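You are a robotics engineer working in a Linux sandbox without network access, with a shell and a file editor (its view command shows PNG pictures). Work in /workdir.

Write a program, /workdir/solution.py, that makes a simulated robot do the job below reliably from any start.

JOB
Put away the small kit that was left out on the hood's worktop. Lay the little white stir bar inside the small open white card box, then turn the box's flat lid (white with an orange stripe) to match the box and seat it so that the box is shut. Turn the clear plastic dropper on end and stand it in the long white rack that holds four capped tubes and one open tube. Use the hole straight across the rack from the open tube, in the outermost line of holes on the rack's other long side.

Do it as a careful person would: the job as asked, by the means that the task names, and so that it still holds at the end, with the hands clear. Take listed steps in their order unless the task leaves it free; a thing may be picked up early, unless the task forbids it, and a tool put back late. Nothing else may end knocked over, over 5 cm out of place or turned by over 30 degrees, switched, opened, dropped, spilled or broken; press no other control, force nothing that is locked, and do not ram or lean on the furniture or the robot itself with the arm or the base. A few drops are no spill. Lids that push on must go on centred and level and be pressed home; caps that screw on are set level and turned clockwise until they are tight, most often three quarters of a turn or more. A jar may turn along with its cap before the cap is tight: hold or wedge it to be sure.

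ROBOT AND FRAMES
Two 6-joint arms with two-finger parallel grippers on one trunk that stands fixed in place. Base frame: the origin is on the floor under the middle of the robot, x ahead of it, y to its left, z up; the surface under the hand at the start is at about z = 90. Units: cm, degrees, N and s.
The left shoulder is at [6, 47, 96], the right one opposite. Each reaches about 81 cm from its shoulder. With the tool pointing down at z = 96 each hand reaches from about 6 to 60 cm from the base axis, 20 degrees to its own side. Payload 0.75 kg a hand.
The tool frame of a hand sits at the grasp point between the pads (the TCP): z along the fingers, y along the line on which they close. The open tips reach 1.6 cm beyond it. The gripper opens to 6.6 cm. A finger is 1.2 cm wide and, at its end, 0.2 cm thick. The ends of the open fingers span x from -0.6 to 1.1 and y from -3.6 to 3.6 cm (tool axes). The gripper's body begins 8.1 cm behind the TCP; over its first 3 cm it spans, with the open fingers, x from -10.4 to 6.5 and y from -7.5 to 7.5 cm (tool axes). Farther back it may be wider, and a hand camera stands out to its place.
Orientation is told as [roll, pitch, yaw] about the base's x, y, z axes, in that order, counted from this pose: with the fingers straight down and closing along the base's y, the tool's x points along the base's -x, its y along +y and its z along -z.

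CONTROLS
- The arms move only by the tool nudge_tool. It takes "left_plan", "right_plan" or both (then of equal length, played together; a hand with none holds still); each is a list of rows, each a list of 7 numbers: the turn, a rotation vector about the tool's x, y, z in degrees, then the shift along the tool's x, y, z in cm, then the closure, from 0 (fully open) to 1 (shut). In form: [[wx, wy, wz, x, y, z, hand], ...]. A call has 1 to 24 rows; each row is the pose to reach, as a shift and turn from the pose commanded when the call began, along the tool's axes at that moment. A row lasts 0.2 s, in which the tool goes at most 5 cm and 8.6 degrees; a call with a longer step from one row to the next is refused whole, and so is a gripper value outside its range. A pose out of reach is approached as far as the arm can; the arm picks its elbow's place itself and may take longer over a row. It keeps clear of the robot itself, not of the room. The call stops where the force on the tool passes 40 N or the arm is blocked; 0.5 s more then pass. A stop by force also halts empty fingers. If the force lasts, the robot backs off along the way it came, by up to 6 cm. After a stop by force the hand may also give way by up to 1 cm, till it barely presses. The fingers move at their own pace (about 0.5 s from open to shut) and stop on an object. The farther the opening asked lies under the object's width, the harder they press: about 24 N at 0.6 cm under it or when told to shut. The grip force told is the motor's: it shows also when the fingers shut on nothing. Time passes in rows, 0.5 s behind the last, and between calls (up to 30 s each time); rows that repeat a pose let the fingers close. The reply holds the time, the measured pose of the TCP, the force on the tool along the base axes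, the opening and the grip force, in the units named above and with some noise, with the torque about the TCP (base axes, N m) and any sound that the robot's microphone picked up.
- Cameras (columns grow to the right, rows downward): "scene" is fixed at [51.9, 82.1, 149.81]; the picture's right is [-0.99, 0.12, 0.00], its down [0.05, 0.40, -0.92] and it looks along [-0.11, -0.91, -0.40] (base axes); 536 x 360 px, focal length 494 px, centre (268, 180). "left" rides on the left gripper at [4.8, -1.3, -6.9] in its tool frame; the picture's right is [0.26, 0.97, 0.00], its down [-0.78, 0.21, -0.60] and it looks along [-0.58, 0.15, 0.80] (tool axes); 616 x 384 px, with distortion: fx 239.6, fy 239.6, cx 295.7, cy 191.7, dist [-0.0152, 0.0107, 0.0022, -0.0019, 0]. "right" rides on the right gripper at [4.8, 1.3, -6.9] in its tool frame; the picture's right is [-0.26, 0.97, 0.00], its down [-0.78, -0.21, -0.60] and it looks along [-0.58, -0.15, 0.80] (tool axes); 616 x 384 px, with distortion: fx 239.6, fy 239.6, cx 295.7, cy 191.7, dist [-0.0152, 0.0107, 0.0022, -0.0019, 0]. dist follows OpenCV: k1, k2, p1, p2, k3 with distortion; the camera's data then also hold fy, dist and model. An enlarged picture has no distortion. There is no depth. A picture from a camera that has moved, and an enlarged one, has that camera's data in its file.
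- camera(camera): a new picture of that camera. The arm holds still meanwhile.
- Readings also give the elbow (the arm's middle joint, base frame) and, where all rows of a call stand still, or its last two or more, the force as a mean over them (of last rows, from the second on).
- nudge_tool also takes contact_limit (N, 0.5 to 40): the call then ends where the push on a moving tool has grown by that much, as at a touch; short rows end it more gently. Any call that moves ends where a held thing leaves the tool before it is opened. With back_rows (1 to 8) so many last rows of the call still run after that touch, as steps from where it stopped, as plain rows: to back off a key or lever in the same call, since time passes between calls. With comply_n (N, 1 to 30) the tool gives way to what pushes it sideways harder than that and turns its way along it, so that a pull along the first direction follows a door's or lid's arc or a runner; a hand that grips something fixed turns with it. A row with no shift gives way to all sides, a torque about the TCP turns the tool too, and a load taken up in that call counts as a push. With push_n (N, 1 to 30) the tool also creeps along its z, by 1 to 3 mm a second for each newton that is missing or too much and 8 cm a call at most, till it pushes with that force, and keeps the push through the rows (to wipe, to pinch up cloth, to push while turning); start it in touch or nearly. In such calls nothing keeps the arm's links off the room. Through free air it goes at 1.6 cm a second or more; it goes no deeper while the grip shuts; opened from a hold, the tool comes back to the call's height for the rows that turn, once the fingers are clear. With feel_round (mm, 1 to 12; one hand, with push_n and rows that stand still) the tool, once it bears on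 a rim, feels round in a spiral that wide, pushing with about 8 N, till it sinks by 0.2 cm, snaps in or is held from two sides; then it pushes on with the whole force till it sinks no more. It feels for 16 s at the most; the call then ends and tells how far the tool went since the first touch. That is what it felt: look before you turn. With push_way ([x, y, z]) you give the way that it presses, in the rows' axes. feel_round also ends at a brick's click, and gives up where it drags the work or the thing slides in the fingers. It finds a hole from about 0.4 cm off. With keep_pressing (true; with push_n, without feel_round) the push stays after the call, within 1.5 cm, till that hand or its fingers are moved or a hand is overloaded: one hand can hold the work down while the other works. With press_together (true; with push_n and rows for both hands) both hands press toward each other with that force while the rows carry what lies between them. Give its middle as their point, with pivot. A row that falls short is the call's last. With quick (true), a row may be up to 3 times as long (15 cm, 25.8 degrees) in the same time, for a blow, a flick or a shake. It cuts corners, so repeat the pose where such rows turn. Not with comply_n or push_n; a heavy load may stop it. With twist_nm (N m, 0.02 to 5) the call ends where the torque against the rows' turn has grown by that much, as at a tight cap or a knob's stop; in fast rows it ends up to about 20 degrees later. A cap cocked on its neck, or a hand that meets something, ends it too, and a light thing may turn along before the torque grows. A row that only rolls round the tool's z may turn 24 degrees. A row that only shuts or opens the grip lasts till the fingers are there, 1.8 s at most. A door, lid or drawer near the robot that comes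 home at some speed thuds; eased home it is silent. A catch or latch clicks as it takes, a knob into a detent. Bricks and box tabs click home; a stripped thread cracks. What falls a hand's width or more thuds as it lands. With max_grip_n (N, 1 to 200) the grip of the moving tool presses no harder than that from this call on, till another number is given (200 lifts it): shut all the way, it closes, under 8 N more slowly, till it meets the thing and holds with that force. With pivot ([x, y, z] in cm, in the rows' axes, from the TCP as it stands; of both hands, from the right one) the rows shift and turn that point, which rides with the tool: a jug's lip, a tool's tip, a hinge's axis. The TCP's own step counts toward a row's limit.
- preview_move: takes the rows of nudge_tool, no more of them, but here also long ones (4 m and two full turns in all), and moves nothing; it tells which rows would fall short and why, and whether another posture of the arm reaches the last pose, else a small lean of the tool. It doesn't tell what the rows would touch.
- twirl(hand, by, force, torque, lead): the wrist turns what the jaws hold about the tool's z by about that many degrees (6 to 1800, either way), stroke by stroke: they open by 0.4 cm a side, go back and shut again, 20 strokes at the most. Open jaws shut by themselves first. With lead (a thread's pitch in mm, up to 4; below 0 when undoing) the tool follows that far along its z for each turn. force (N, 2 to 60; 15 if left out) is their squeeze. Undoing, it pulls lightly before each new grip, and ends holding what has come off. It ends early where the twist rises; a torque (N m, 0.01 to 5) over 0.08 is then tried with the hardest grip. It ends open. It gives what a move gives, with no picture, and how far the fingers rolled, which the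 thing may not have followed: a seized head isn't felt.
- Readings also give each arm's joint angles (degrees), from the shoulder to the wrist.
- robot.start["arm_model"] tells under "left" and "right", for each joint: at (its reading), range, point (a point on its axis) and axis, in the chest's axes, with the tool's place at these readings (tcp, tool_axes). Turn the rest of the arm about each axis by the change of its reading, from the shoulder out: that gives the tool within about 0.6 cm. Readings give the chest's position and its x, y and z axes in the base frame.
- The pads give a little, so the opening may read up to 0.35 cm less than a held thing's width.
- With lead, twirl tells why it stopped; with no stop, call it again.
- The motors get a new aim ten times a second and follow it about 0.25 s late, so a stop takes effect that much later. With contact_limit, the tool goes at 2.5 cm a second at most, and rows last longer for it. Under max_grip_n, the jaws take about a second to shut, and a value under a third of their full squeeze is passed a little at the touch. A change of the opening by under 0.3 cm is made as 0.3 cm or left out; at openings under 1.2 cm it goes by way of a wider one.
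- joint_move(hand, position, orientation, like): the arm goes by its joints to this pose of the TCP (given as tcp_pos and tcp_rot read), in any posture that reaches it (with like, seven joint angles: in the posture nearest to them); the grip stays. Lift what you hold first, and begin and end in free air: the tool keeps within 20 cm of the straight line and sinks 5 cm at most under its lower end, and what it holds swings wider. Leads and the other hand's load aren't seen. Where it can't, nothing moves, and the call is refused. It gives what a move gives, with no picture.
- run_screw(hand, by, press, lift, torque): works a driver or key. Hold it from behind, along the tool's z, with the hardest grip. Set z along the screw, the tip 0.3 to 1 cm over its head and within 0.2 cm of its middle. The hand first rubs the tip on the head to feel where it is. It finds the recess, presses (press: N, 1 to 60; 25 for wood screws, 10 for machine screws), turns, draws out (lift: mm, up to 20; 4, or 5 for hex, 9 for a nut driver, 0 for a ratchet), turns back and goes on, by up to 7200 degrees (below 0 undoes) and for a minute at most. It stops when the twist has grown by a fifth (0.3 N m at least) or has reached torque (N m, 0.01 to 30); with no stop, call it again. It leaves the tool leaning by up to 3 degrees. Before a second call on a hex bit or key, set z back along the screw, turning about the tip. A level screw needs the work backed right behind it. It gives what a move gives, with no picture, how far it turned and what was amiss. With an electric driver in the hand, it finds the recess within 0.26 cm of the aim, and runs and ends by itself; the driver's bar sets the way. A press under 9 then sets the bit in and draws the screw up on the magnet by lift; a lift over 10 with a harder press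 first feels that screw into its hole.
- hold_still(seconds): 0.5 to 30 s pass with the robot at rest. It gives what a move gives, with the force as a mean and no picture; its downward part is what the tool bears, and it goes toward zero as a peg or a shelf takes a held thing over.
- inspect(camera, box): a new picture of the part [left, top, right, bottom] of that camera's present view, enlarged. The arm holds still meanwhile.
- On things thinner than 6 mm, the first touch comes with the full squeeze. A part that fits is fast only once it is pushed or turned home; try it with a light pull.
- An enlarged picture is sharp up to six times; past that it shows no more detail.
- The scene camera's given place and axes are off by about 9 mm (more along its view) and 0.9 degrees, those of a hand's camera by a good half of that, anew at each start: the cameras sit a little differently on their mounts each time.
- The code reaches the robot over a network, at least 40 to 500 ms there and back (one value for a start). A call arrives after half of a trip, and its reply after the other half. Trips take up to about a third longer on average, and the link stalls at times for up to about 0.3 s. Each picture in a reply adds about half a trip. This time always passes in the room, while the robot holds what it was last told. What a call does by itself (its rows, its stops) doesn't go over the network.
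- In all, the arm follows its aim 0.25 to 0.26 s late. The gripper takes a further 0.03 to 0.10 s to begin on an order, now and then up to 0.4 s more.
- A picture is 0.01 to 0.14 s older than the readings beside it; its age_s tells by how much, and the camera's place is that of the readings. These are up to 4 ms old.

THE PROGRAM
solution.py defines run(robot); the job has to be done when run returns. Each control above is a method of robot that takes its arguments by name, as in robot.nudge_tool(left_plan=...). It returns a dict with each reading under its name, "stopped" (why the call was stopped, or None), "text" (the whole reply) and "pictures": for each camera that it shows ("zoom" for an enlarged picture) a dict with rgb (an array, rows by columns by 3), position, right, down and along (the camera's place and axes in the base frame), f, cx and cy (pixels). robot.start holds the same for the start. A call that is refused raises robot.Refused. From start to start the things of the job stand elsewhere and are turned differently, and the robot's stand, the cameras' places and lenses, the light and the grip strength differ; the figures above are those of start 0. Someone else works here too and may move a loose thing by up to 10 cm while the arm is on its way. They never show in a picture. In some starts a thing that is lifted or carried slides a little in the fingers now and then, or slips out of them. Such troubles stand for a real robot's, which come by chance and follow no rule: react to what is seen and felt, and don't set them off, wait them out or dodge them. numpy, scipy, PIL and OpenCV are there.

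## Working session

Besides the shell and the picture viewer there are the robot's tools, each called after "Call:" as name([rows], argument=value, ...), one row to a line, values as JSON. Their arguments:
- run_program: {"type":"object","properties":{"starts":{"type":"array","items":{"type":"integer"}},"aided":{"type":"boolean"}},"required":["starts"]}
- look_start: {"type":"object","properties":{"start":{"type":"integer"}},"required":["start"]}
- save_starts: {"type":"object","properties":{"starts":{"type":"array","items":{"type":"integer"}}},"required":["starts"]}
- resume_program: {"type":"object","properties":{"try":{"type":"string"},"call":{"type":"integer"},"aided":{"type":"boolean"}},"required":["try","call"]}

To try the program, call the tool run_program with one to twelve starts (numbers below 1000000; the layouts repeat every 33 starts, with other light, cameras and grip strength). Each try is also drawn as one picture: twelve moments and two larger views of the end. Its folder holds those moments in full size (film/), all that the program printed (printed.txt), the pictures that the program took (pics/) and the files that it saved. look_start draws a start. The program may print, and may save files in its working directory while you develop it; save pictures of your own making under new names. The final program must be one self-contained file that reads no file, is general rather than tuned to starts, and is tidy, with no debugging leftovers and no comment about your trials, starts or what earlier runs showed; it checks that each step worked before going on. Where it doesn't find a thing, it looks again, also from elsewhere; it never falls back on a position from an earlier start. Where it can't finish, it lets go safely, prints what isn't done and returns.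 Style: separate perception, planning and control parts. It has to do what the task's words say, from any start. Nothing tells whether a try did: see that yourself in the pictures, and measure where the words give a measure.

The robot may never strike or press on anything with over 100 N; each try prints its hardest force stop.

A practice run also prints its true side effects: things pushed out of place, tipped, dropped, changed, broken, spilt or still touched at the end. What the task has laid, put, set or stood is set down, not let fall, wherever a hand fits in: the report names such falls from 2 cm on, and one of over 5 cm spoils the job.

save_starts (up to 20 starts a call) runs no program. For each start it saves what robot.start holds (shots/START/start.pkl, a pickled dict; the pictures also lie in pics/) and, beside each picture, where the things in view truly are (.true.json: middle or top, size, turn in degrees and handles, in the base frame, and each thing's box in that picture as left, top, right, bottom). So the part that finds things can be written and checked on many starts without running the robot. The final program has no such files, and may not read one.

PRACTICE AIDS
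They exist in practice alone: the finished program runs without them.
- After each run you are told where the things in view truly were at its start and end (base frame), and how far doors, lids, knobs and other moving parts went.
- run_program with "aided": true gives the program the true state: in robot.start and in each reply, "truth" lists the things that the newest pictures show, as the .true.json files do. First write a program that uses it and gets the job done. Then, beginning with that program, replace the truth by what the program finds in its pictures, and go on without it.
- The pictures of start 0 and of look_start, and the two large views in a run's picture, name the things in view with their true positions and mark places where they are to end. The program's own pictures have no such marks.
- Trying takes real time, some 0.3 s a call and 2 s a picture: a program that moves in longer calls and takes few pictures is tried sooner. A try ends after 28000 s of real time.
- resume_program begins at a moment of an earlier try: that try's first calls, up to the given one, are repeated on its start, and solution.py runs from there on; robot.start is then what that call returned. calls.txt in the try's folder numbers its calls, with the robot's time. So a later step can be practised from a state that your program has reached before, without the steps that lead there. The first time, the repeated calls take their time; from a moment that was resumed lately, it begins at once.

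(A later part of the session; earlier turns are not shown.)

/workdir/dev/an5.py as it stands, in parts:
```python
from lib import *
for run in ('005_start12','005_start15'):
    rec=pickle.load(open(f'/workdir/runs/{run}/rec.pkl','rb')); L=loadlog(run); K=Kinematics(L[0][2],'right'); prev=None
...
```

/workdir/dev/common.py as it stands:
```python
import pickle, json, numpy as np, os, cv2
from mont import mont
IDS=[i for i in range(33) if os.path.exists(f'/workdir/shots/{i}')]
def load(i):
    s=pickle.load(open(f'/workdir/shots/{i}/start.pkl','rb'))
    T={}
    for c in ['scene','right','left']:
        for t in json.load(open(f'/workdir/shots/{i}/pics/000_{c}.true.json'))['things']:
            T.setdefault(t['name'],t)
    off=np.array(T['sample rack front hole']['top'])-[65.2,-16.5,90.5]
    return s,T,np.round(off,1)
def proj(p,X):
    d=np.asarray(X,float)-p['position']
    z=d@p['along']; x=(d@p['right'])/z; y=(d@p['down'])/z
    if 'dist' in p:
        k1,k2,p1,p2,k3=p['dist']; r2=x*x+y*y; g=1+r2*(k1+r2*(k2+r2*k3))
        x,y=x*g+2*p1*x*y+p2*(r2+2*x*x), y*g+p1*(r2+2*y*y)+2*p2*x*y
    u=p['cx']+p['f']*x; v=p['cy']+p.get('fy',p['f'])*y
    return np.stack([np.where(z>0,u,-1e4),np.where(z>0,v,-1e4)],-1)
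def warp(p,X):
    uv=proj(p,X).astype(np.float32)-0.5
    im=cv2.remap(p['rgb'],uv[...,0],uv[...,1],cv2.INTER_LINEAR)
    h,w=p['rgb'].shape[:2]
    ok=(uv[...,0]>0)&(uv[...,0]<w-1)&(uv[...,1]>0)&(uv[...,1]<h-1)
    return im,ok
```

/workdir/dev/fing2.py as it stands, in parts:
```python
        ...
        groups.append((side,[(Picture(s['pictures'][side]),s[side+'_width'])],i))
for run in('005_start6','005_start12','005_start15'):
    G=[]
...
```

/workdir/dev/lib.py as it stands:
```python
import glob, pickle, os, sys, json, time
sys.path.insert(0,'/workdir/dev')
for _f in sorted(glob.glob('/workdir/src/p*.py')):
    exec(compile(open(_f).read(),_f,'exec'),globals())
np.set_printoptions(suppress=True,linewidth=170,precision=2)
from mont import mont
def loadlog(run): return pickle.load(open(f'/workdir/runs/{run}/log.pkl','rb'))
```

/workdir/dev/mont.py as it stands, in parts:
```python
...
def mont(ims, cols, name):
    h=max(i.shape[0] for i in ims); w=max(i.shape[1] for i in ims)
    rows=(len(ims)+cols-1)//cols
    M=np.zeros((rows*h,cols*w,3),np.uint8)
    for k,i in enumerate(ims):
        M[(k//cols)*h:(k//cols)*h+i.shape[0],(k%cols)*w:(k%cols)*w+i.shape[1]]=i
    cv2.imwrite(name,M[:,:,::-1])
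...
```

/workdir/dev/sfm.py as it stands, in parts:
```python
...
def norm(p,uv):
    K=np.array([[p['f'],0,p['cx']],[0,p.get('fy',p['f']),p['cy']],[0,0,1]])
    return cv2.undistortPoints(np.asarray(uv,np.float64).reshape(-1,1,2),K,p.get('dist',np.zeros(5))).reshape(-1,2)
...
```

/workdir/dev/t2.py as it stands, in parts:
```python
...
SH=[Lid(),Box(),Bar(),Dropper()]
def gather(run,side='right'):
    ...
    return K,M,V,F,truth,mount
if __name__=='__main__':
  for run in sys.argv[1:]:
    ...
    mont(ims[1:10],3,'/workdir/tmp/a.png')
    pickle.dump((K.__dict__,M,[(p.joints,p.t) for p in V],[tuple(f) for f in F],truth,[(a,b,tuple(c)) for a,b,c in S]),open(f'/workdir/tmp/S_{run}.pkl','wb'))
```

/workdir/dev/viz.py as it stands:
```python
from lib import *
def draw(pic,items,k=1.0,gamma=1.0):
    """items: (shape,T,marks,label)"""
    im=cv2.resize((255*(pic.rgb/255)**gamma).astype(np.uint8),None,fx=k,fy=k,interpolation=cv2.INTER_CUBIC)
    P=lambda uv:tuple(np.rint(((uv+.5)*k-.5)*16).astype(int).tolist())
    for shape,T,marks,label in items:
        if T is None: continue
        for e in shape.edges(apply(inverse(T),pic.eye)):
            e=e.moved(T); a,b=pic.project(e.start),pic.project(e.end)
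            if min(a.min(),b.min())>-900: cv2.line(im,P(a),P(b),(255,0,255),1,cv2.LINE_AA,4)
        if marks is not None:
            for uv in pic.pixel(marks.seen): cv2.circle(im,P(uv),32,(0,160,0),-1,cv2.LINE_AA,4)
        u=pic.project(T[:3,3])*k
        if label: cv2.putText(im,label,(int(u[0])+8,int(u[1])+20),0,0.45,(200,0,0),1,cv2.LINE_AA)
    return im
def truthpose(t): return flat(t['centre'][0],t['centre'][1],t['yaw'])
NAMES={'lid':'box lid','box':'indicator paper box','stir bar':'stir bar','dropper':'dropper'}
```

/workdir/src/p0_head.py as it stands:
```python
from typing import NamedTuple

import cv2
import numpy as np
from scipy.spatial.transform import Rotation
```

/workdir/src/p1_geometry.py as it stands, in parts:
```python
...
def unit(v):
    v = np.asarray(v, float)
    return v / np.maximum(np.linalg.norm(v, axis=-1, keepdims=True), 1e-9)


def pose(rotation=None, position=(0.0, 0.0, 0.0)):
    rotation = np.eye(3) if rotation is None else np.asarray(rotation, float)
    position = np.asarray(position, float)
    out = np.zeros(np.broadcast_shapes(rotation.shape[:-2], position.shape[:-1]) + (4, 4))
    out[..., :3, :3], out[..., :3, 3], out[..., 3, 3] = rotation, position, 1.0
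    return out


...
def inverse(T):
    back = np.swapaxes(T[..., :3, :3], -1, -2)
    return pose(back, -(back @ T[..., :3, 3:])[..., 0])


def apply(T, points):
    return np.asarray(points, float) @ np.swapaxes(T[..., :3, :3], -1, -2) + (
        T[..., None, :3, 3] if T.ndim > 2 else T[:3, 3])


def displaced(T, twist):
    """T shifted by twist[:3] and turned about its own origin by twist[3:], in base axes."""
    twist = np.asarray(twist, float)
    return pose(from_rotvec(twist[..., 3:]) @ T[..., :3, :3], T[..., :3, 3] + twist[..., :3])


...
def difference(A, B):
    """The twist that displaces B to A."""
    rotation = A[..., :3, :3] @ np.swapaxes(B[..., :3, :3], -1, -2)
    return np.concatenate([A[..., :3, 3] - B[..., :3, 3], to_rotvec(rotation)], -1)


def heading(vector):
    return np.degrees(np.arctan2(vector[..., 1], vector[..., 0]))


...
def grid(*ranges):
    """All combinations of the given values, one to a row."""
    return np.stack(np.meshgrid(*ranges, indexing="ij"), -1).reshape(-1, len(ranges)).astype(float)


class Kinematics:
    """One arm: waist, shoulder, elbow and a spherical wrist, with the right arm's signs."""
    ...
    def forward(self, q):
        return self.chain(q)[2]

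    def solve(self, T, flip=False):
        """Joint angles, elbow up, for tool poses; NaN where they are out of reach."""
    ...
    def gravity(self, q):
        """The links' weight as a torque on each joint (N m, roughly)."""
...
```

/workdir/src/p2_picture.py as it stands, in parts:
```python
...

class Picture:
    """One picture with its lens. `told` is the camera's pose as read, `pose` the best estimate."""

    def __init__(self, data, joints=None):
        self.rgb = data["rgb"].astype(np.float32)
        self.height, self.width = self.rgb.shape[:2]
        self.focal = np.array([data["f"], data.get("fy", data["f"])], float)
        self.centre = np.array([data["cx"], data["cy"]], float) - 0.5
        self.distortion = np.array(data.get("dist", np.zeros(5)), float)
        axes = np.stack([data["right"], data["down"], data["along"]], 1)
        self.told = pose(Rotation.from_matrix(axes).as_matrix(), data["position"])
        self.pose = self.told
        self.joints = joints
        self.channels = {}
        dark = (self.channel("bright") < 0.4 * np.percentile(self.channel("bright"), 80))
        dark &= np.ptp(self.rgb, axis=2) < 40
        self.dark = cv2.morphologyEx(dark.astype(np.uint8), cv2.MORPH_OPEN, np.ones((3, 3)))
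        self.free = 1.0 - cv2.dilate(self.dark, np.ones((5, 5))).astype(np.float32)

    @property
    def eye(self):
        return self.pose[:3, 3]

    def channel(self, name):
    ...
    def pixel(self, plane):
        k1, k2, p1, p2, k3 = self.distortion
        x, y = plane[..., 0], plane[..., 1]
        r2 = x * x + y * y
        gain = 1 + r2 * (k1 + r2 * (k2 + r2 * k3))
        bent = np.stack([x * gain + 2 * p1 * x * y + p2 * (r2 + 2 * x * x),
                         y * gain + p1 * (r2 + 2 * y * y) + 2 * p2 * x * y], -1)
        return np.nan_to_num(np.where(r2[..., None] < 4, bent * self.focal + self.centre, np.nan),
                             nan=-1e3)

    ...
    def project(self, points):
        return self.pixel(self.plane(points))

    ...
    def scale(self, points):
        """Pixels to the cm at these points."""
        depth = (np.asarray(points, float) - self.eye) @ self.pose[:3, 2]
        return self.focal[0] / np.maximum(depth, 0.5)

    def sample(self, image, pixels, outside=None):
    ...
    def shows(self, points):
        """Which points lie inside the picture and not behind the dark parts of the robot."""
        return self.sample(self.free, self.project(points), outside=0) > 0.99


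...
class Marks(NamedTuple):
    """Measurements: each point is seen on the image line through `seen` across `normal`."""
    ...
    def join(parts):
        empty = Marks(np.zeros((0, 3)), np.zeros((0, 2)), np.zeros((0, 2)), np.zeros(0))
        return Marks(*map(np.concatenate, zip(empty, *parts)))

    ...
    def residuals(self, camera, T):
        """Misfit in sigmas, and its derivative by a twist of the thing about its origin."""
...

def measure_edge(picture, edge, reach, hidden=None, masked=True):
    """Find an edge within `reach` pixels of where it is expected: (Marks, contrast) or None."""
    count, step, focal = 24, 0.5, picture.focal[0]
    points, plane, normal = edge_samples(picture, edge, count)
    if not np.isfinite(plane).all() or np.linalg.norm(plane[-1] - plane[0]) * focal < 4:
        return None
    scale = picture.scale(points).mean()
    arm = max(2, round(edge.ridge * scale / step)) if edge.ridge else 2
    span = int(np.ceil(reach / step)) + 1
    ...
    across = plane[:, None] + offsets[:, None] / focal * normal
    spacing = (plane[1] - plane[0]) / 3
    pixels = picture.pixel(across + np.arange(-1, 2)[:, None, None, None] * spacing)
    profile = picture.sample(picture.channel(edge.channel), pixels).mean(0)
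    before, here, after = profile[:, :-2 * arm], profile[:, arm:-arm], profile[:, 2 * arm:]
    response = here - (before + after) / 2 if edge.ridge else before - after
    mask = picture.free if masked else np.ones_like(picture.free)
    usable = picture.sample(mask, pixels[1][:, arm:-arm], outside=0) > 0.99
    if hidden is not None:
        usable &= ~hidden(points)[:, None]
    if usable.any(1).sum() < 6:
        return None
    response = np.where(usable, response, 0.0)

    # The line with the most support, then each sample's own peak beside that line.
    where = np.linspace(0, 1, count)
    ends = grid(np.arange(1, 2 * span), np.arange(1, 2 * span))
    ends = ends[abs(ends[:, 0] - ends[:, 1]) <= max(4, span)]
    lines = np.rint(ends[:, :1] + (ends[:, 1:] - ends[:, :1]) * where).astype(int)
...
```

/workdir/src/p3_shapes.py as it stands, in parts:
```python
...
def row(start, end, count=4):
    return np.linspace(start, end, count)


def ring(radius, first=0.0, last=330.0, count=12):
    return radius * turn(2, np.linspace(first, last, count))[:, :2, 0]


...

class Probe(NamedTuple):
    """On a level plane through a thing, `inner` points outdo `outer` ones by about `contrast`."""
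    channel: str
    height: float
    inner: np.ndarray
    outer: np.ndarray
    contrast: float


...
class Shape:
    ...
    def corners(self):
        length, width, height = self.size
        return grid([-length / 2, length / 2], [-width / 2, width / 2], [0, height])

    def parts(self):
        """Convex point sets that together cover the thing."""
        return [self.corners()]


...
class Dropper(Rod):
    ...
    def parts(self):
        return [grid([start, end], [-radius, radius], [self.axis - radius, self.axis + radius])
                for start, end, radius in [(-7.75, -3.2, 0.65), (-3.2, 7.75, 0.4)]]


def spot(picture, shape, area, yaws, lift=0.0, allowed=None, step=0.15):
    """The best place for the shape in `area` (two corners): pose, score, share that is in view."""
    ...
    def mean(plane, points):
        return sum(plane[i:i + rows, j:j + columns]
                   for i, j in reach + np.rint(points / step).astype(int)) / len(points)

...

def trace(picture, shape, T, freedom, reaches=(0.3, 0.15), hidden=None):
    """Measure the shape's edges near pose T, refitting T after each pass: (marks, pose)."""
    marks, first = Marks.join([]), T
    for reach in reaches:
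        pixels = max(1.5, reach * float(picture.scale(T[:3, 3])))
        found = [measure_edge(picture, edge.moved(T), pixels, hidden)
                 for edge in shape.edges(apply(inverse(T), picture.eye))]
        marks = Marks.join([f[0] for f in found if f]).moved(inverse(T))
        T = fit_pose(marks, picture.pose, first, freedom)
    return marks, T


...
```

View /workdir/tmp/a.png

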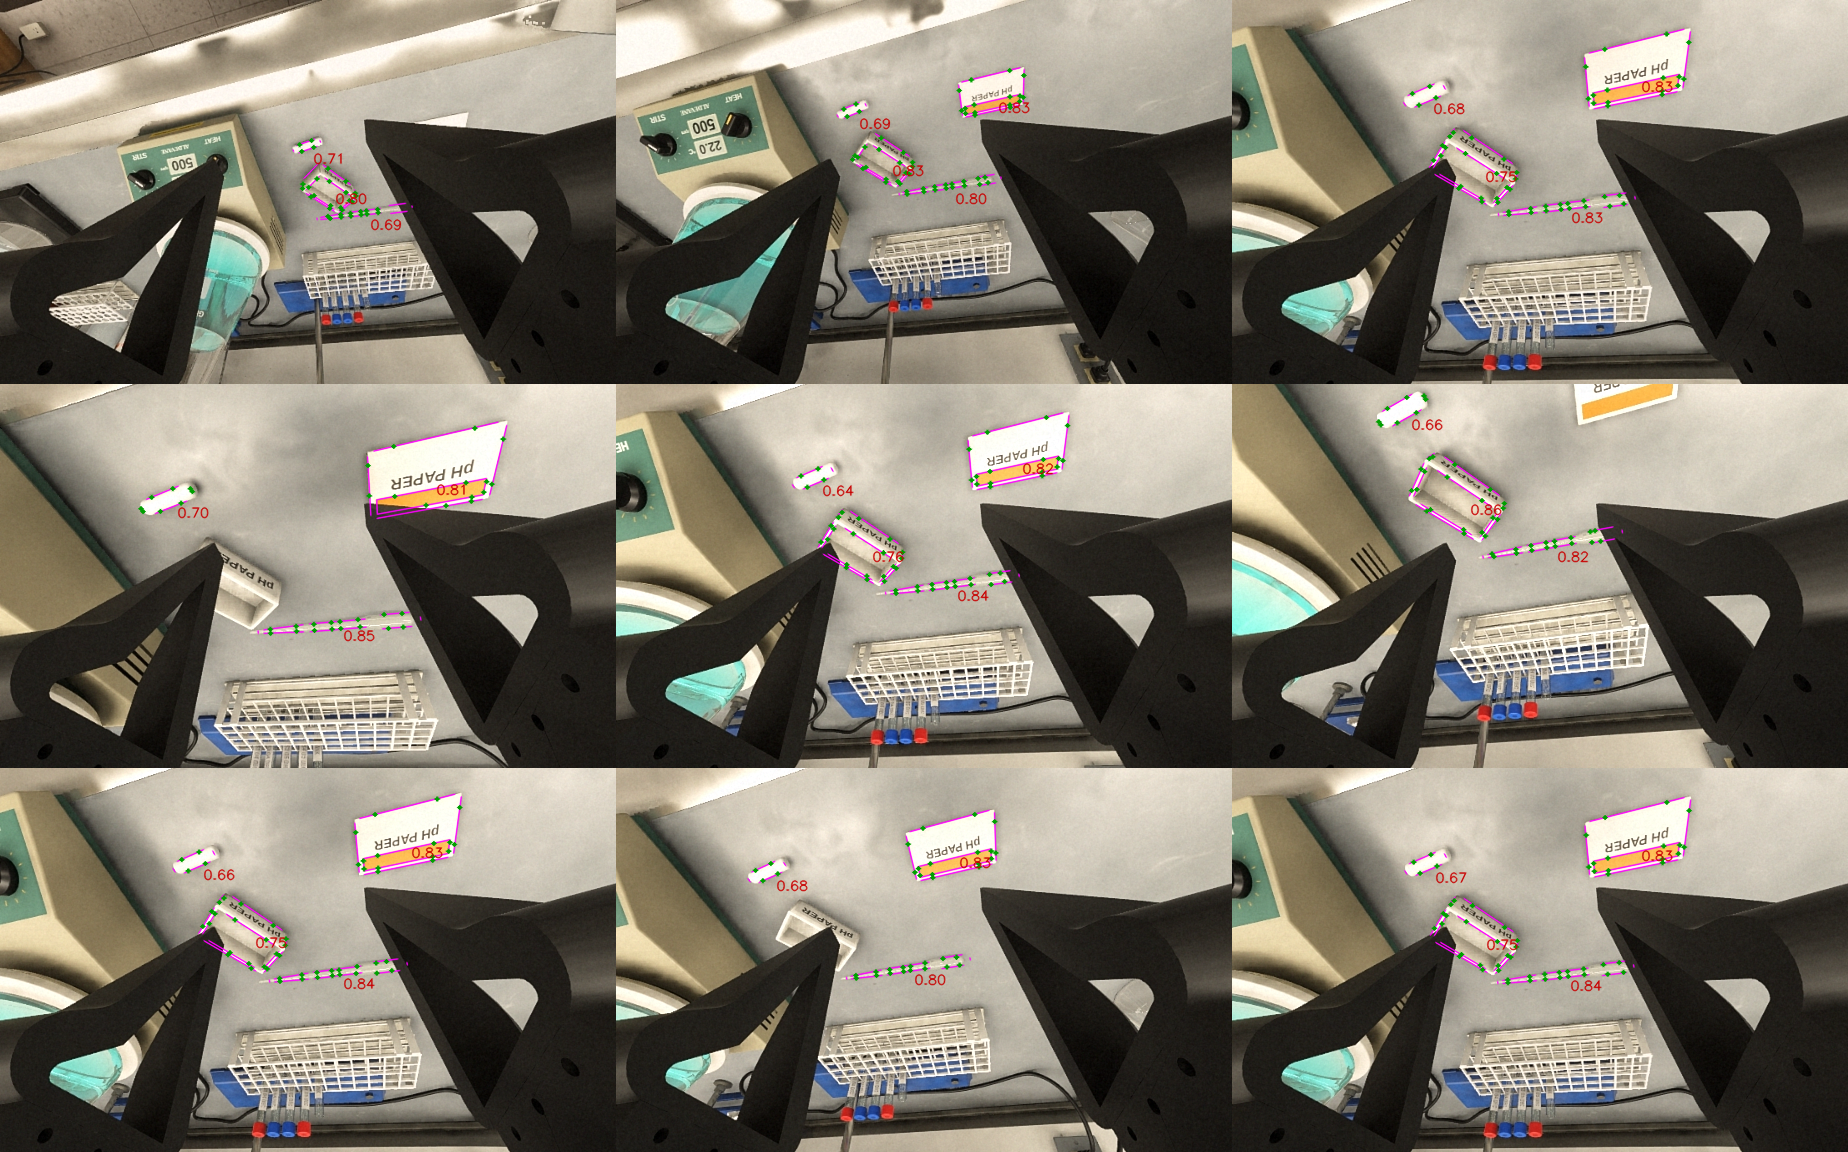

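```bash
cd /workdir; cat > dev/t3.py <<'E'
from viz import *
from scipy.optimize import least_squares
def fit(run,use,verbose=False,wob=(0.05,0.1)):
    kd,M,V,F,truth,S=pickle.load(open(f'/workdir/tmp/S_{run}.pkl','rb')); K=Kinematics.__new__(Kinematics); K.__dict__.update(kd)
    F=Marks.join([Marks(*f) for f in F]); S=[(a,b,Marks(*c)) for a,b,c in S]
    ts=sorted({V[a][1] for a,_,_ in S}); vi={t:i for i,t in enumerate(ts)}; Q=np.array([next(q for q,t in V if t==u) for u in ts])
    names=list(NAMES); P0=np.array([truthpose(truth[NAMES[n]]) for n in names])
    groups={'off':[2]*6,'sag':[.2,.4,2,2],'base':[.5]*3+[1.5]*3,'mount':[.5]*6,'tool':[.3]*3+[2]*3,'len':[.3]*3,'gain':[.02]*6}
    sig=np.concatenate([np.array(v)*(1 if k in use else 1e-4) for k,v in groups.items()]); nc=len(sig); G=K.gravity(Q); L0=K.lengths.copy()
    def cams(x):
        K.lengths=L0+x[28:31]
        q=Q+x[:6]+G*np.r_[0,x[6:10],0]+(Q-Q.mean(0))*x[31:37]; T=K.forward(q)@displaced(np.eye(4),x[22:28])
        B=displaced(pose(None,K.shoulder),x[10:16])@pose(None,-K.shoulder)
        return B@T@displaced(M,x[16:22])
    sig=np.r_[sig,np.tile([.04,.04,.4],4),np.tile([wob[0]]*3+[wob[1]]*3,len(ts))]; x=np.zeros(len(sig))
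    for soft in (100,30,10,5,3,2,2):
        C0=cams(x); J=np.stack([difference(cams(x+1e-3*e),C0)/1e-3 for e in np.eye(len(x))[:nc]],-1)
        C=displaced(C0,x[nc+12:].reshape(-1,6)); tw=np.zeros((4,6)); tw[:,[0,1,5]]=x[nc:nc+12].reshape(4,3); P=displaced(P0,tw)
        H=np.diag(1/sig**2); g=x/sig**2; cost=((x/sig)**2).sum(); R={n:[] for n in names}
        def add(idx,A,r):
            nonlocal cost
            w=1/(1+(r/soft)**2); H[np.ix_(idx,idx)]+=A.T@(A*w[:,None]); g[idx]+=A.T@(r*w); cost+=(soft**2*np.log(1+(r/soft)**2)).sum()
        def cam(Sx,T,c): return -np.c_[Sx[:,:3],Sx[:,3:]+np.radians(np.cross(T[:3,3]-c[:3,3],Sx[:,:3]))]
        m=displaced(M,x[16:22]); r,Sx=F.residuals(m,np.eye(4)); add(np.arange(16,22),cam(Sx,np.eye(4),m),r); R['f']=list(r)
        for a,n,mk in S:
            v=vi[V[a][1]]; j=names.index(n); r,Sx=mk.residuals(C[v],P[j]); Sc=cam(Sx,P[j],C[v]); R[n]+=list(r)
            add(np.r_[:nc,nc+3*j:nc+3*j+3,nc+12+6*v:nc+18+6*v],np.c_[Sc@J[v],Sx[:,[0,1,5]],Sc],r)
        x-=np.linalg.solve(H,g)
    ev=cost+np.linalg.slogdet(H)[1]+2*np.log(sig).sum(); sd=np.sqrt(np.diag(np.linalg.inv(H)))
    print(run,use,wob,'cost %.0f ev %.0f'%(cost,ev),{n:round(float(np.median(np.abs(r))),2) for n,r in R.items() if r},'wob',x[nc+12:].reshape(-1,6).std(0))
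    if verbose:
        i=0
        for k,v in groups.items():
            if k in use: print('   ',k,x[i:i+len(v)],'+-',sd[i:i+len(v)])
            i+=len(v)
        print('    things',x[nc:nc+12])
for run in ['004_start0','005_start12','005_start15','005_start6']:
    for use in ['off mount','off mount sag','off mount base','off mount tool','off mount sag base tool','off mount sag len gain']:
        fit(run,use.split(),use in('off mount sag','off mount sag base tool'))
for w in [(.01,.02),(.02,.05),(.03,.08),(.1,.2)]: fit('004_start0','off mount sag'.split(),wob=w)
E
python3 dev/t3.py
```

```text
004_start0 ['off', 'mount'] (0.05, 0.1) cost 2226 ev 2771 {'lid': 0.35, 'box': 0.82, 'stir bar': 0.49, 'dropper': 2.39, 'f': 0.3} wob [0.02 0.03 0.03 0.05 0.04 0.03]
004_start0 ['off', 'mount', 'sag'] (0.05, 0.1) cost 2217 ev 2781 {'lid': 0.36, 'box': 0.81, 'stir bar': 0.5, 'dropper': 2.4, 'f': 0.34} wob [0.02 0.03 0.03 0.05 0.04 0.03]
    off [ 0.9   0.15 -0.67 -2.48  0.82 -1.44] +- [0.04 0.21 0.5  0.06 0.11 0.09]
    sag [ 0.02  0.03 -0.11 -0.43] +- [0.02 0.11 0.12 0.17]
    mount [ 0.08  0.17 -0.94 -0.27 -0.25  0.38] +- [0.01 0.01 0.01 0.05 0.05 0.04]
    things [-0.04  0.05  0.2   0.01 -0.    0.21  0.02 -0.11 -0.24  0.01  0.05 -1.26]
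004_start0 ['off', 'mount', 'base'] (0.05, 0.1) cost 2207 ev 2768 {'lid': 0.37, 'box': 0.88, 'stir bar': 0.45, 'dropper': 2.37, 'f': 0.29} wob [0.02 0.03 0.02 0.04 0.04 0.04]
004_start0 ['off', 'mount', 'tool'] (0.05, 0.1) cost 2195 ev 2766 {'lid': 0.34, 'box': 0.85, 'stir bar': 0.48, 'dropper': 2.37, 'f': 0.47} wob [0.02 0.02 0.02 0.04 0.04 0.03]
004_start0 ['off', 'mount', 'sag', 'base', 'tool'] (0.05, 0.1) cost 2181 ev 2783 {'lid': 0.35, 'box': 0.89, 'stir bar': 0.48, 'dropper': 2.36, 'f': 0.47} wob [0.02 0.02 0.02 0.04 0.03 0.03]
    off [ 0.46  1.01 -0.56 -2.3   0.89 -0.75] +- [1.2  0.84 0.57 0.11 0.14 1.42]
    sag [ 0.01 -0.03 -0.06 -0.4 ] +- [0.03 0.12 0.29 0.27]
    base [ 0.    0.06 -0.07  0.16 -0.82  0.26] +- [0.11 0.14 0.18 0.53 0.59 1.2 ]
    mount [ 0.1   0.19 -0.92 -0.19 -0.44  0.43] +- [0.01 0.02 0.01 0.07 0.08 0.05]
    tool [ 0.08  0.03 -0.06 -0.21  0.19 -0.75] +- [0.03 0.03 0.12 0.13 0.12 1.42]
    things [-0.03  0.07  0.1  -0.   -0.    0.05  0.   -0.11 -0.33  0.03  0.03 -1.29]
004_start0 ['off', 'mount', 'sag', 'len', 'gain'] (0.05, 0.1) cost 2194 ev 2785 {'lid': 0.36, 'box': 0.85, 'stir bar': 0.49, 'dropper': 2.37, 'f': 0.31} wob [0.02 0.03 0.02 0.05 0.03 0.02]
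005_start12 ['off', 'mount'] (0.05, 0.1) cost 622 ev 827 {'lid': 0.56, 'box': 0.52, 'stir bar': 0.67, 'dropper': 1.92, 'f': 0.29} wob [0.02 0.02 0.02 0.04 0.02 0.03]
005_start12 ['off', 'mount', 'sag'] (0.05, 0.1) cost 619 ev 837 {'lid': 0.59, 'box': 0.52, 'stir bar': 0.69, 'dropper': 1.91, 'f': 0.31} wob [0.02 0.01 0.02 0.02 0.02 0.03]
    off [-0.57 -0.14  0.24  1.34  0.85  5.53] +- [0.07 0.41 0.98 0.14 0.34 0.13]
    sag [ 0.   -0.08 -0.14 -0.54] +- [0.04 0.2  0.28 0.52]
    mount [ 0.49  0.46 -0.12  0.07  0.53 -0.62] +- [0.01 0.02 0.01 0.07 0.08 0.06]
    things [-0.    0.05  0.17  0.    0.05  0.16 -0.03 -0.09 -0.14  0.02 -0.01 -1.28]
005_start12 ['off', 'mount', 'base'] (0.05, 0.1) cost 616 ev 833 {'lid': 0.6, 'box': 0.52, 'stir bar': 0.69, 'dropper': 1.89, 'f': 0.29} wob [0.02 0.01 0.01 0.02 0.02 0.02]
005_start12 ['off', 'mount', 'tool'] (0.05, 0.1) cost 613 ev 832 {'lid': 0.57, 'box': 0.53, 'stir bar': 0.74, 'dropper': 1.98, 'f': 0.27} wob [0.02 0.01 0.01 0.02 0.02 0.02]
005_start12 ['off', 'mount', 'sag', 'base', 'tool'] (0.05, 0.1) cost 610 ev 846 {'lid': 0.55, 'box': 0.51, 'stir bar': 0.78, 'dropper': 1.93, 'f': 0.27} wob [0.02 0.01 0.01 0.02 0.02 0.01]
    off [-0.21 -0.04  0.53  1.08  0.46  2.85] +- [1.21 1.23 1.13 0.41 0.65 1.42]
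    sag [ 0.02 -0.1   0.07 -0.43] +- [0.05 0.23 0.53 0.83]
    base [ 0.01 -0.25 -0.2   0.37 -0.57 -0.12] +- [0.31 0.27 0.34 0.94 0.77 1.2 ]
    mount [ 0.49  0.47 -0.12  0.1   0.5  -0.6 ] +- [0.01 0.02 0.01 0.08 0.08 0.06]
    tool [-0.09  0.04  0.1  -0.08  0.64  2.85] +- [0.19 0.18 0.21 0.46 0.55 1.42]
    things [-0.02  0.04  0.24  0.    0.05  0.25 -0.01 -0.09 -0.11  0.02  0.01 -1.31]
005_start12 ['off', 'mount', 'sag', 'len', 'gain'] (0.05, 0.1) cost 617 ev 846 {'lid': 0.58, 'box': 0.54, 'stir bar': 0.64, 'dropper': 1.9, 'f': 0.3} wob [0.02 0.01 0.01 0.02 0.02 0.03]
005_start15 ['off', 'mount'] (0.05, 0.1) cost 658 ev 847 {'lid': 0.42, 'box': 0.73, 'stir bar': 0.61, 'dropper': 2.59, 'f': 0.48} wob [0.03 0.03 0.02 0.05 0.05 0.03]
005_start15 ['off', 'mount', 'sag'] (0.05, 0.1) cost 650 ev 851 {'lid': 0.4, 'box': 0.7, 'stir bar': 0.65, 'dropper': 2.53, 'f': 0.47} wob [0.03 0.02 0.03 0.04 0.05 0.03]
    off [ 1.5  -0.77  1.66 -2.54 -1.78  2.23] +- [0.09 0.39 1.   0.14 0.27 0.14]
    sag [ 0.02 -0.21  0.77  0.16] +- [0.04 0.22 0.26 0.46]
    mount [-0.58  0.11  0.01  0.35  0.34  0.35] +- [0.01 0.01 0.01 0.06 0.07 0.04]
    things [-0.03  0.05  0.11 -0.04  0.01 -0.14  0.11 -0.09  0.29 -0.01  0.04 -0.99]
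005_start15 ['off', 'mount', 'base'] (0.05, 0.1) cost 643 ev 843 {'lid': 0.38, 'box': 0.77, 'stir bar': 0.66, 'dropper': 2.38, 'f': 0.5} wob [0.03 0.03 0.02 0.04 0.04 0.03]
005_start15 ['off', 'mount', 'tool'] (0.05, 0.1) cost 651 ev 859 {'lid': 0.54, 'box': 0.81, 'stir bar': 0.65, 'dropper': 2.52, 'f': 0.44} wob [0.02 0.02 0.03 0.03 0.04 0.02]
005_start15 ['off', 'mount', 'sag', 'base', 'tool'] (0.05, 0.1) cost 654 ev 879 {'lid': 0.68, 'box': 0.79, 'stir bar': 0.75, 'dropper': 2.26, 'f': 0.44} wob [0.02 0.02 0.03 0.03 0.03 0.03]
    off [ 0.73  0.05  0.19 -2.55 -2.7   1.07] +- [1.21 1.14 1.08 0.3  0.42 1.42]
    sag [-0.01  0.04 -0.12 -0.58] +- [0.05 0.24 0.55 0.61]
    base [-0.7  -0.33 -0.72  0.27 -0.82  0.41] +- [0.24 0.3  0.33 0.84 0.82 1.2 ]
    mount [-0.58  0.11  0.01  0.36  0.32  0.35] +- [0.01 0.01 0.01 0.07 0.07 0.04]
    tool [-0.02  0.22 -0.16  0.79  0.72  1.07] +- [0.08 0.09 0.2  0.29 0.29 1.42]
    things [-0.01  0.03 -0.21 -0.08  0.01 -0.37  0.05 -0.11  0.15  0.05  0.07 -1.16]
005_start15 ['off', 'mount', 'sag', 'len', 'gain'] (0.05, 0.1) cost 645 ev 861 {'lid': 0.53, 'box': 0.54, 'stir bar': 0.61, 'dropper': 2.52, 'f': 0.48} wob [0.03 0.02 0.02 0.03 0.03 0.03]
005_start6 ['off', 'mount'] (0.05, 0.1) cost 938 ev 1168 {'lid': 1.08, 'box': 0.77, 'stir bar': 1.67, 'dropper': 1.1, 'f': 0.35} wob [0.03 0.02 0.02 0.04 0.02 0.02]
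005_start6 ['off', 'mount', 'sag'] (0.05, 0.1) cost 935 ev 1178 {'lid': 1.1, 'box': 0.78, 'stir bar': 1.62, 'dropper': 1.09, 'f': 0.36} wob [0.03 0.02 0.02 0.04 0.02 0.02]
    off [-0.15 -0.98  1.04  0.87 -1.01  2.23] +- [0.06 0.31 0.91 0.1  0.21 0.12]
    sag [ 0.03 -0.01  0.24 -0.33] +- [0.03 0.22 0.19 0.46]
    mount [ 0.17 -0.39  0.2   0.19  0.16  0.14] +- [0.01 0.01 0.01 0.06 0.07 0.05]
    things [-0.02  0.03  0.16  0.05 -0.01  0.59 -0.01  0.01  0.02 -0.02 -0.02 -1.36]
005_start6 ['off', 'mount', 'base'] (0.05, 0.1) cost 930 ev 1172 {'lid': 0.97, 'box': 0.8, 'stir bar': 1.52, 'dropper': 1.09, 'f': 0.29} wob [0.03 0.02 0.02 0.04 0.02 0.02]
005_start6 ['off', 'mount', 'tool'] (0.05, 0.1) cost 924 ev 1176 {'lid': 0.94, 'box': 0.77, 'stir bar': 1.74, 'dropper': 1.1, 'f': 0.34} wob [0.02 0.02 0.02 0.03 0.02 0.02]
005_start6 ['off', 'mount', 'sag', 'base', 'tool'] (0.05, 0.1) cost 918 ev 1191 {'lid': 0.93, 'box': 0.78, 'stir bar': 1.61, 'dropper': 1.1, 'f': 0.34} wob [0.01 0.01 0.02 0.02 0.02 0.02]
    off [-0.05  0.67  1.2   0.75 -0.86  1.05] +- [1.21 1.05 1.04 0.22 0.29 1.42]
    sag [ 0.03 -0.09  0.44 -0.06] +- [0.05 0.23 0.45 0.54]
    base [ 0.06  0.01 -0.33  1.47 -1.56 -0.03] +- [0.21 0.24 0.29 0.73 0.8  1.2 ]
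    mount [ 0.17 -0.37  0.2   0.24  0.12  0.18] +- [0.01 0.02 0.01 0.07 0.08 0.06]
    tool [ 0.08 -0.1   0.12 -0.13  0.19  1.05] +- [0.06 0.05 0.16 0.18 0.2  1.42]
    things [-0.04  0.02  0.27  0.04 -0.02  0.67 -0.01  0.01  0.03  0.01 -0.   -1.4 ]
005_start6 ['off', 'mount', 'sag', 'len', 'gain'] (0.05, 0.1) cost 926 ev 1185 {'lid': 0.98, 'box': 0.82, 'stir bar': 1.79, 'dropper': 1.08, 'f': 0.39} wob [0.02 0.01 0.02 0.02 0.02 0.02]
004_start0 ['off', 'mount', 'sag'] (0.01, 0.02) cost 2499 ev 2783 {'lid': 0.44, 'box': 0.82, 'stir bar': 0.52, 'dropper': 2.46, 'f': 0.47} wob [0.01 0.01 0.01 0.01 0.02 0.01]
004_start0 ['off', 'mount', 'sag'] (0.02, 0.05) cost 2327 ev 2726 {'lid': 0.39, 'box': 0.76, 'stir bar': 0.48, 'dropper': 2.43, 'f': 0.3} wob [0.01 0.01 0.01 0.03 0.04 0.02]
004_start0 ['off', 'mount', 'sag'] (0.03, 0.08) cost 2263 ev 2746 {'lid': 0.37, 'box': 0.79, 'stir bar': 0.46, 'dropper': 2.42, 'f': 0.32} wob [0.01 0.02 0.02 0.05 0.05 0.02]
004_start0 ['off', 'mount', 'sag'] (0.1, 0.2) cost 2158 ev 2903 {'lid': 0.34, 'box': 0.86, 'stir bar': 0.48, 'dropper': 2.37, 'f': 0.4} wob [0.04 0.05 0.04 0.09 0.07 0.07]
```

```bash
cd /workdir; python3 - <<'E'
import re
p='src/p2_picture.py'; s=open(p).read()
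s=s.replace('''    def __init__(self, data, joints=None):
''','''    def __init__(self, data):
''').replace('''        self.joints = joints
''','''        self.view = None
''')
s=s.replace('''        dark = (self.channel("bright") < 0.4 * np.percentile(self.channel("bright"), 80))
        dark &= np.ptp(self.rgb, axis=2) < 40
        self.dark = cv2.morphologyEx(dark.astype(np.uint8), cv2.MORPH_OPEN, np.ones((3, 3)))
        self.free = 1.0 - cv2.dilate(self.dark, np.ones((5, 5))).astype(np.float32)
''','''        dark = self.channel("bright") < 0.4 * np.percentile(self.channel("bright"), 80)
        dark = (dark & (np.ptp(self.rgb, axis=2) < 40)).astype(np.uint8)
        dark = cv2.morphologyEx(dark, cv2.MORPH_OPEN, np.ones((5, 5)))
        self.free = 1.0 - cv2.dilate(dark, np.ones((5, 5))).astype(np.float32)

    def without(self, clouds):
        """A copy in which the outlines of these point clouds count as hidden."""
        other = copy.copy(self)
        other.free = self.free.copy()
        for cloud in clouds:
            pixels = self.project(cloud)
            pixels = pixels[pixels[:, 0] > NOWHERE]
            if len(pixels) > 2:
                cv2.fillConvexPoly(other.free, cv2.convexHull(np.rint(pixels).astype(np.int32)), 0)
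        return other
''')
s=s.replace('''        return np.nan_to_num(np.where(r2[..., None] < 4, bent * self.focal + self.centre, np.nan),
                             nan=-1e3)''','''        return np.where(r2[..., None] < 6, bent * self.focal + self.centre, NOWHERE)''')
s=s.replace('''class Picture:''','''NOWHERE = -3e4


class Picture:''')
s=s.replace("def measure_edge(picture, edge, reach, hidden=None, masked=True):","def measure_edge(picture, edge, reach, masked=True):")
s=s.replace('''    if hidden is not None:
        usable &= ~hidden(points)[:, None]
''','')
open(p,'w').write(s)
p='src/p3_shapes.py'; s=open(p).read()
s=s.replace(", hidden=None):","):").replace("pixels, hidden)","pixels)")
s=s.replace('''class Probe(NamedTuple):''','''class Solid(NamedTuple):
    """An upright block, its sides rounded out by a radius that runs from its foot to its top."""
    foot: np.ndarray
    size: tuple
    radius: tuple = (0.0, 0.0)
    margin: float = 0.0

    def distance(self, points):
        local = (points - self.foot[:3, 3]) @ self.foot[:3, :3]
        beyond = abs(local[..., :2]) - np.array(self.size[:2]) / 2
        side = (np.linalg.norm(np.maximum(beyond, 0), axis=-1) + np.minimum(beyond.max(-1), 0)
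                - np.interp(local[..., 2], [0, self.size[2]], self.radius))
        over = local[..., 2] - self.size[2]
        return (np.hypot(np.maximum(side, 0), np.maximum(over, 0))
                + np.minimum(np.maximum(side, over), 0) - self.margin)

    def cloud(self):
        steps = [np.linspace(0, 1, 2 + int(s / 3)) for s in self.size]
        points = (grid(*steps) - [0.5, 0.5, 0]) * self.size
        if max(self.radius):
            radii = np.interp(points[:, 2], [0, self.size[2]], self.radius)[:, None, None]
            points = points[:, None] + radii * np.c_[ring(1.0), np.zeros(12)]
        return apply(self.foot, points.reshape(-1, 3))


def block(T, x, y, z, radius=(0.0, 0.0), margin=0.0):
    """The solid that spans these ranges of frame T."""
    return Solid(T @ pose(None, [np.mean(x), np.mean(y), z[0]]), tuple(np.ptp([x, y, z], axis=1)),
                 radius, margin)


class Probe(NamedTuple):''')
s=s.replace('''    def parts(self):
        """Convex point sets that together cover the thing."""
        return [self.corners()]
''','''    def solids(self, T):
        return [Solid(T, self.size, margin=0.2)]
''')
s=s.replace('''    def parts(self):
        return [grid([start, end], [-radius, radius], [self.axis - radius, self.axis + radius])
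                for start, end, radius in [(-7.75, -3.2, 0.65), (-3.2, 7.75, 0.4)]]
''','''    def solids(self, T):
        return [block(T, (-7.75, -3.2), (-0.65, 0.65), (0, 1.4), margin=0.2),
                block(T, (-3.2, 7.75), (-0.4, 0.4), (0, 1.0), margin=0.2)]


class Hotplate(Shape):
    """The stirrer with its flask; the frame lies under the flask. The hood is placed by it."""
    name, size, period = "hotplate", (15.0, 15.0, 10.0), 0.0
    probes = [Probe("cyan", 14.0, ring(2.5, a, a + 45, 3), ring(10.0, a - 15, a + 60, 4), 40)
              for a in range(0, 360, 60)]

    def solids(self, T):
        axis = (0, 0)
        return [block(T, (-15.4, 8.4), (-7.7, 7.7), (0, 7.8), margin=0.8),
                block(T, axis, axis, (0, 10), (7.5, 7.5), 0.8),
                block(T, axis, axis, (10, 13), (6.6, 6.6), 1.2),
                block(T, axis, axis, (13, 25), (6.6, 2.2), 1.5),
                block(T, axis, axis, (25, 42), (2.2, 2.2), 1.5),
                block(T, (0, 9), (-1.5, 1.5), (33, 42), margin=1.5),
                block(T, (7.5, 7.5), axis, (0, 50), (0.8, 0.8), 1.5),
                block(T, (-19.4, -16.0), (40.5, 43.4), (0, 90), margin=1.5),
                block(T, (-23, -16), (-20, 60), (0, 0.6))]

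    def keep_out(self, T):
        """The other apparatus in the hood: behind the rack, and to both sides of the work."""
        return [block(T, (24, 50), (-60, 100), (0, 80), margin=1.0),
                block(T, (-16, 30), (-42, -19), (0, 36)),
                block(T, (10, 30), (48, 100), (0, 16), margin=1.0)]


class Rack(Shape):
    """The row with the tubes lies toward +y."""
    name, size, period = "rack", (23.6, 8.3, 5.2), 360.0
    PITCH, FLOOR = 1.9, 0.5

    def hole(self, column, line, height=0.0):
        return np.array([(column - 5.5) * self.PITCH, (line - 1.5) * self.PITCH, height])

    def solids(self, T):
        return [Solid(T, self.size, margin=0.3), block(T, (-2, 10), (1.9, 3.8), (0, 10.6), margin=0.8)]
''')
open(p,'w').write(s)
p='src/p0_head.py'; s=open(p).read()
open(p,'w').write('''import copy
from typing import NamedTuple

import cv2
import numpy as np
from scipy.sparse.csgraph import dijkstra
from scipy.spatial.transform import Rotation
''')
E
cat > src/p4_world.py <<'E'
# ----------------------------------------------------------------------------------------------
# Perception 3: one estimate of the arm's errors, the cameras' mounts and the things' places
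# ----------------------------------------------------------------------------------------------

class View:
    """One standstill of the arm, with its joints as read; none for the fixed scene camera."""

    def __init__(self, joints=None):
        self.joints, self.wobble = joints, np.zeros(6)


class Stay:
    """One stay of a thing in one place."""

    def __init__(self, shape, T):
        self.shape, self.pose, self.first = shape, T, T


class Sighting(NamedTuple):
    view: View
    stay: Stay
    marks: Marks


def by_camera(slope, thing, camera):
    """Turn a derivative by the thing's twist into one by the camera's twist."""
    lever = np.radians(np.cross(thing[:3, 3] - camera[:3, 3], slope[:, :3]))
    return -np.c_[slope[:, :3], slope[:, 3:] + lever]


class Estimate:
    """Fits the joints' offsets and sag, both cameras' errors and all stays to all sightings."""
    OFFSET, SAG, MOUNT, SCENE = np.s_[0:6], np.s_[6:12], np.s_[12:18], np.s_[18:24]
    SPREAD = np.array([1.2, 1.2, 1.5, 2.5, 2.5, 3.0] + [0.01, 0.04, 0.1, 0.3, 0.5, 0.01]
                      + [0.5] * 6 + [0.7] * 3 + [0.6] * 3)
    WOBBLE = np.array([0.025] * 3 + [0.06] * 3)
    ROAM = np.array([3.0, 3.0, 10.0])

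    def __init__(self, kinematics, hand_camera, scene_camera):
        self.kinematics, self.told_mount, self.told_scene = kinematics, hand_camera, scene_camera
        self.errors = np.zeros(len(self.SPREAD))
        self.scene = View()
        self.fingers = Marks.join([])
        self.sightings = []

    def true_joints(self, read, errors=None):
        errors = self.errors if errors is None else errors
        return read + errors[self.OFFSET] + errors[self.SAG] * self.kinematics.gravity(read)

    def read_joints(self, true):
        read = true - self.errors[self.OFFSET]
        return read + true - self.true_joints(read)

    def mount(self, errors=None):
        return displaced(self.told_mount, (self.errors if errors is None else errors)[self.MOUNT])

    def cameras(self, views, errors=None):
        errors = self.errors if errors is None else errors
        joints = np.array([np.zeros(6) if v.joints is None else v.joints for v in views])
        poses = self.kinematics.forward(self.true_joints(joints, errors)) @ self.mount(errors)
        poses[[v.joints is None for v in views]] = displaced(self.told_scene, errors[self.SCENE])
        return displaced(poses, [v.wobble for v in views])

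    def solve(self, softness=(30.0, 8.0, 3.0, 2.0, 2.0)):
        views = list(dict.fromkeys([self.scene] + [s.view for s in self.sightings]))
        stays = list(dict.fromkeys(s.stay for s in self.sightings))
        count = len(self.errors)
        spread = np.r_[self.SPREAD, np.tile(self.WOBBLE, len(views)), np.tile(self.ROAM, len(stays))]
        at = {v: count + 6 * i + np.arange(6) for i, v in enumerate(views)}
        at.update({s: count + 6 * len(views) + 3 * i + np.arange(3) for i, s in enumerate(stays)})
        level = [0, 1, 5]
        for soft in softness:
            cameras, mount = self.cameras(views), self.mount()
            chain = np.stack([difference(self.cameras(views, self.errors + 1e-3 * e), cameras)
                              for e in np.eye(count)], -1) / 1e-3
            misfit, slope = self.fingers.residuals(mount, np.eye(4))
            terms = [(np.arange(count)[self.MOUNT], by_camera(slope, np.eye(4), mount), misfit)]
            for view, stay, marks in self.sightings:
                i = views.index(view)
                misfit, slope = marks.residuals(cameras[i], stay.pose)
                own = by_camera(slope, stay.pose, cameras[i])
                terms.append((np.r_[:count, at[view], at[stay]],
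                              np.c_[own @ chain[i], own, slope[:, level]], misfit))
            state = np.concatenate([self.errors] + [v.wobble for v in views]
                                   + [difference(s.pose, s.first)[level] for s in stays])
            normal, gradient = np.diag(spread ** -2), state / spread ** 2
            for index, slope, misfit in terms:
                weighted = slope.T / (1 + (misfit / soft) ** 2)
                normal[np.ix_(index, index)] += weighted @ slope
                gradient[index] += weighted @ misfit
            step = -np.linalg.solve(normal, gradient)
            self.errors = self.errors + step[:count]
            for view in views:
                view.wobble = view.wobble + step[at[view]]
            for stay in stays:
                stay.pose = displaced(stay.pose, step[at[stay]] @ np.eye(6)[level])
E
cat > dev/t4.py <<'E'
from t2 import *
def calibrated(run,shapes=SH[:3]):
    K,M,V,F,truth,mount=gather(run); E=Estimate(K,M,np.eye(4)); E.fingers=Marks.join(F); E.solve()
    stays={sh.name:Stay(sh,truthpose(truth[NAMES[sh.name]])) for sh in SH}; views={}
    V=[p for p in V if np.isfinite(p.joints).all()]
    for p in V: p.view=views.setdefault(p.t,View(p.joints))
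    for rnd in range(2):
        E.sightings=[]
        for p in V:
            p.pose=E.cameras([p.view])[0]
            for sh in shapes:
                P=stays[sh.name].pose; c=P[:2,3]; g=[3.5,.4][rnd]
                P,sc,seen=spot(p,sh,[c-g,c+g],heading(P[:,0])+np.arange(-12,13,3)/(1+3*rnd))
                if sc>.45 and seen>.7: E.sightings.append(Sighting(p.view,stays[sh.name],trace(p,sh,P,[.5,.5,.5,3,3,3] if rnd==0 else [.2,.2,.03,.3,.3,2],(.45,.25,.15)[rnd:])[0]))
        E.solve()
    for p in V: p.pose=E.cameras([p.view])[0]
    return E,V,stays,truth
if __name__=='__main__':
    ims=[]
    for run in ('004_start0','005_start12','005_start15'):
        E,V,stays,truth=calibrated(run); print(E.errors)
        D=displaced(np.eye(4),0*np.zeros(6))
        A=stays['lid'].pose@inverse(truthpose(truth['box lid']))
        T=A@truthpose(truth['dropper'])
        V=[p for p in V if p.shows(apply(T,row((-7.7,0,.6),(7.7,0,.6),9))).all()]
        V.sort(key=lambda p:-p.scale(T[:3,3])*0+np.degrees(np.arctan2(*apply(inverse(T),p.eye)[1:])))
        for p in [V[0],V[len(V)//2],V[-1],max(V,key=lambda p:p.scale(T[:3,3]))]:
            e=apply(inverse(T),p.eye); ac=unit(np.cross(X,e-.65*UP))
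            u,v=np.meshgrid(np.arange(-9,9,.01),np.arange(-.6*2,.6*2,.02)); W=apply(T,(u[...,None]*X+v[...,None]*ac+.65*UP).reshape(-1,3)).reshape(u.shape+(3,))
            px=p.project(W); im=np.dstack([p.sample(p.rgb[...,c].copy(),px) for c in range(3)]); im=np.clip((im-np.median(im))*3+128,0,255).astype(np.uint8).copy()
            im[60,::4]=(255,0,0); im[::4,100::100]=(255,0,0); im[[10,110],::8]=(0,0,255)
            cv2.putText(im,f'{run} {e.round(0)}',(5,15),0,.5,(255,0,0)); ims.append(im)
    mont(ims[:10],1,'/workdir/tmp/a.png')
E
python3 dev/t4.py
```

```text
004_start0 mount [ 0.1   0.19 -0.92 -0.19 -0.42  0.43] [12, 12, 12, 12, 12, 12]
[ 0.23  0.09 -0.7  -2.34  1.19 -1.56  0.    0.03  0.01 -0.09 -0.46  0.    0.07  0.16 -0.96 -0.34 -0.15  0.34  0.    0.    0.    0.    0.    0.  ]
005_start12 mount [ 0.49  0.47 -0.12  0.11  0.47 -0.59] [12, 12, 12, 12, 12, 12]
[-0.3  -0.52  0.19  1.88  1.12  5.97  0.    0.01  0.01  0.01 -0.16  0.    0.49  0.46 -0.12  0.08  0.51 -0.62  0.    0.    0.    0.    0.    0.  ]
005_start15 mount [-0.58  0.11  0.01  0.33  0.31  0.34] [12, 12, 12, 12, 12, 12]
[ 0.39 -0.18 -0.07 -2.11 -1.5   1.74  0.    0.01  0.04  0.28 -0.14  0.   -0.59  0.11  0.    0.34  0.4   0.34  0.    0.    0.    0.    0.    0.  ]
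```

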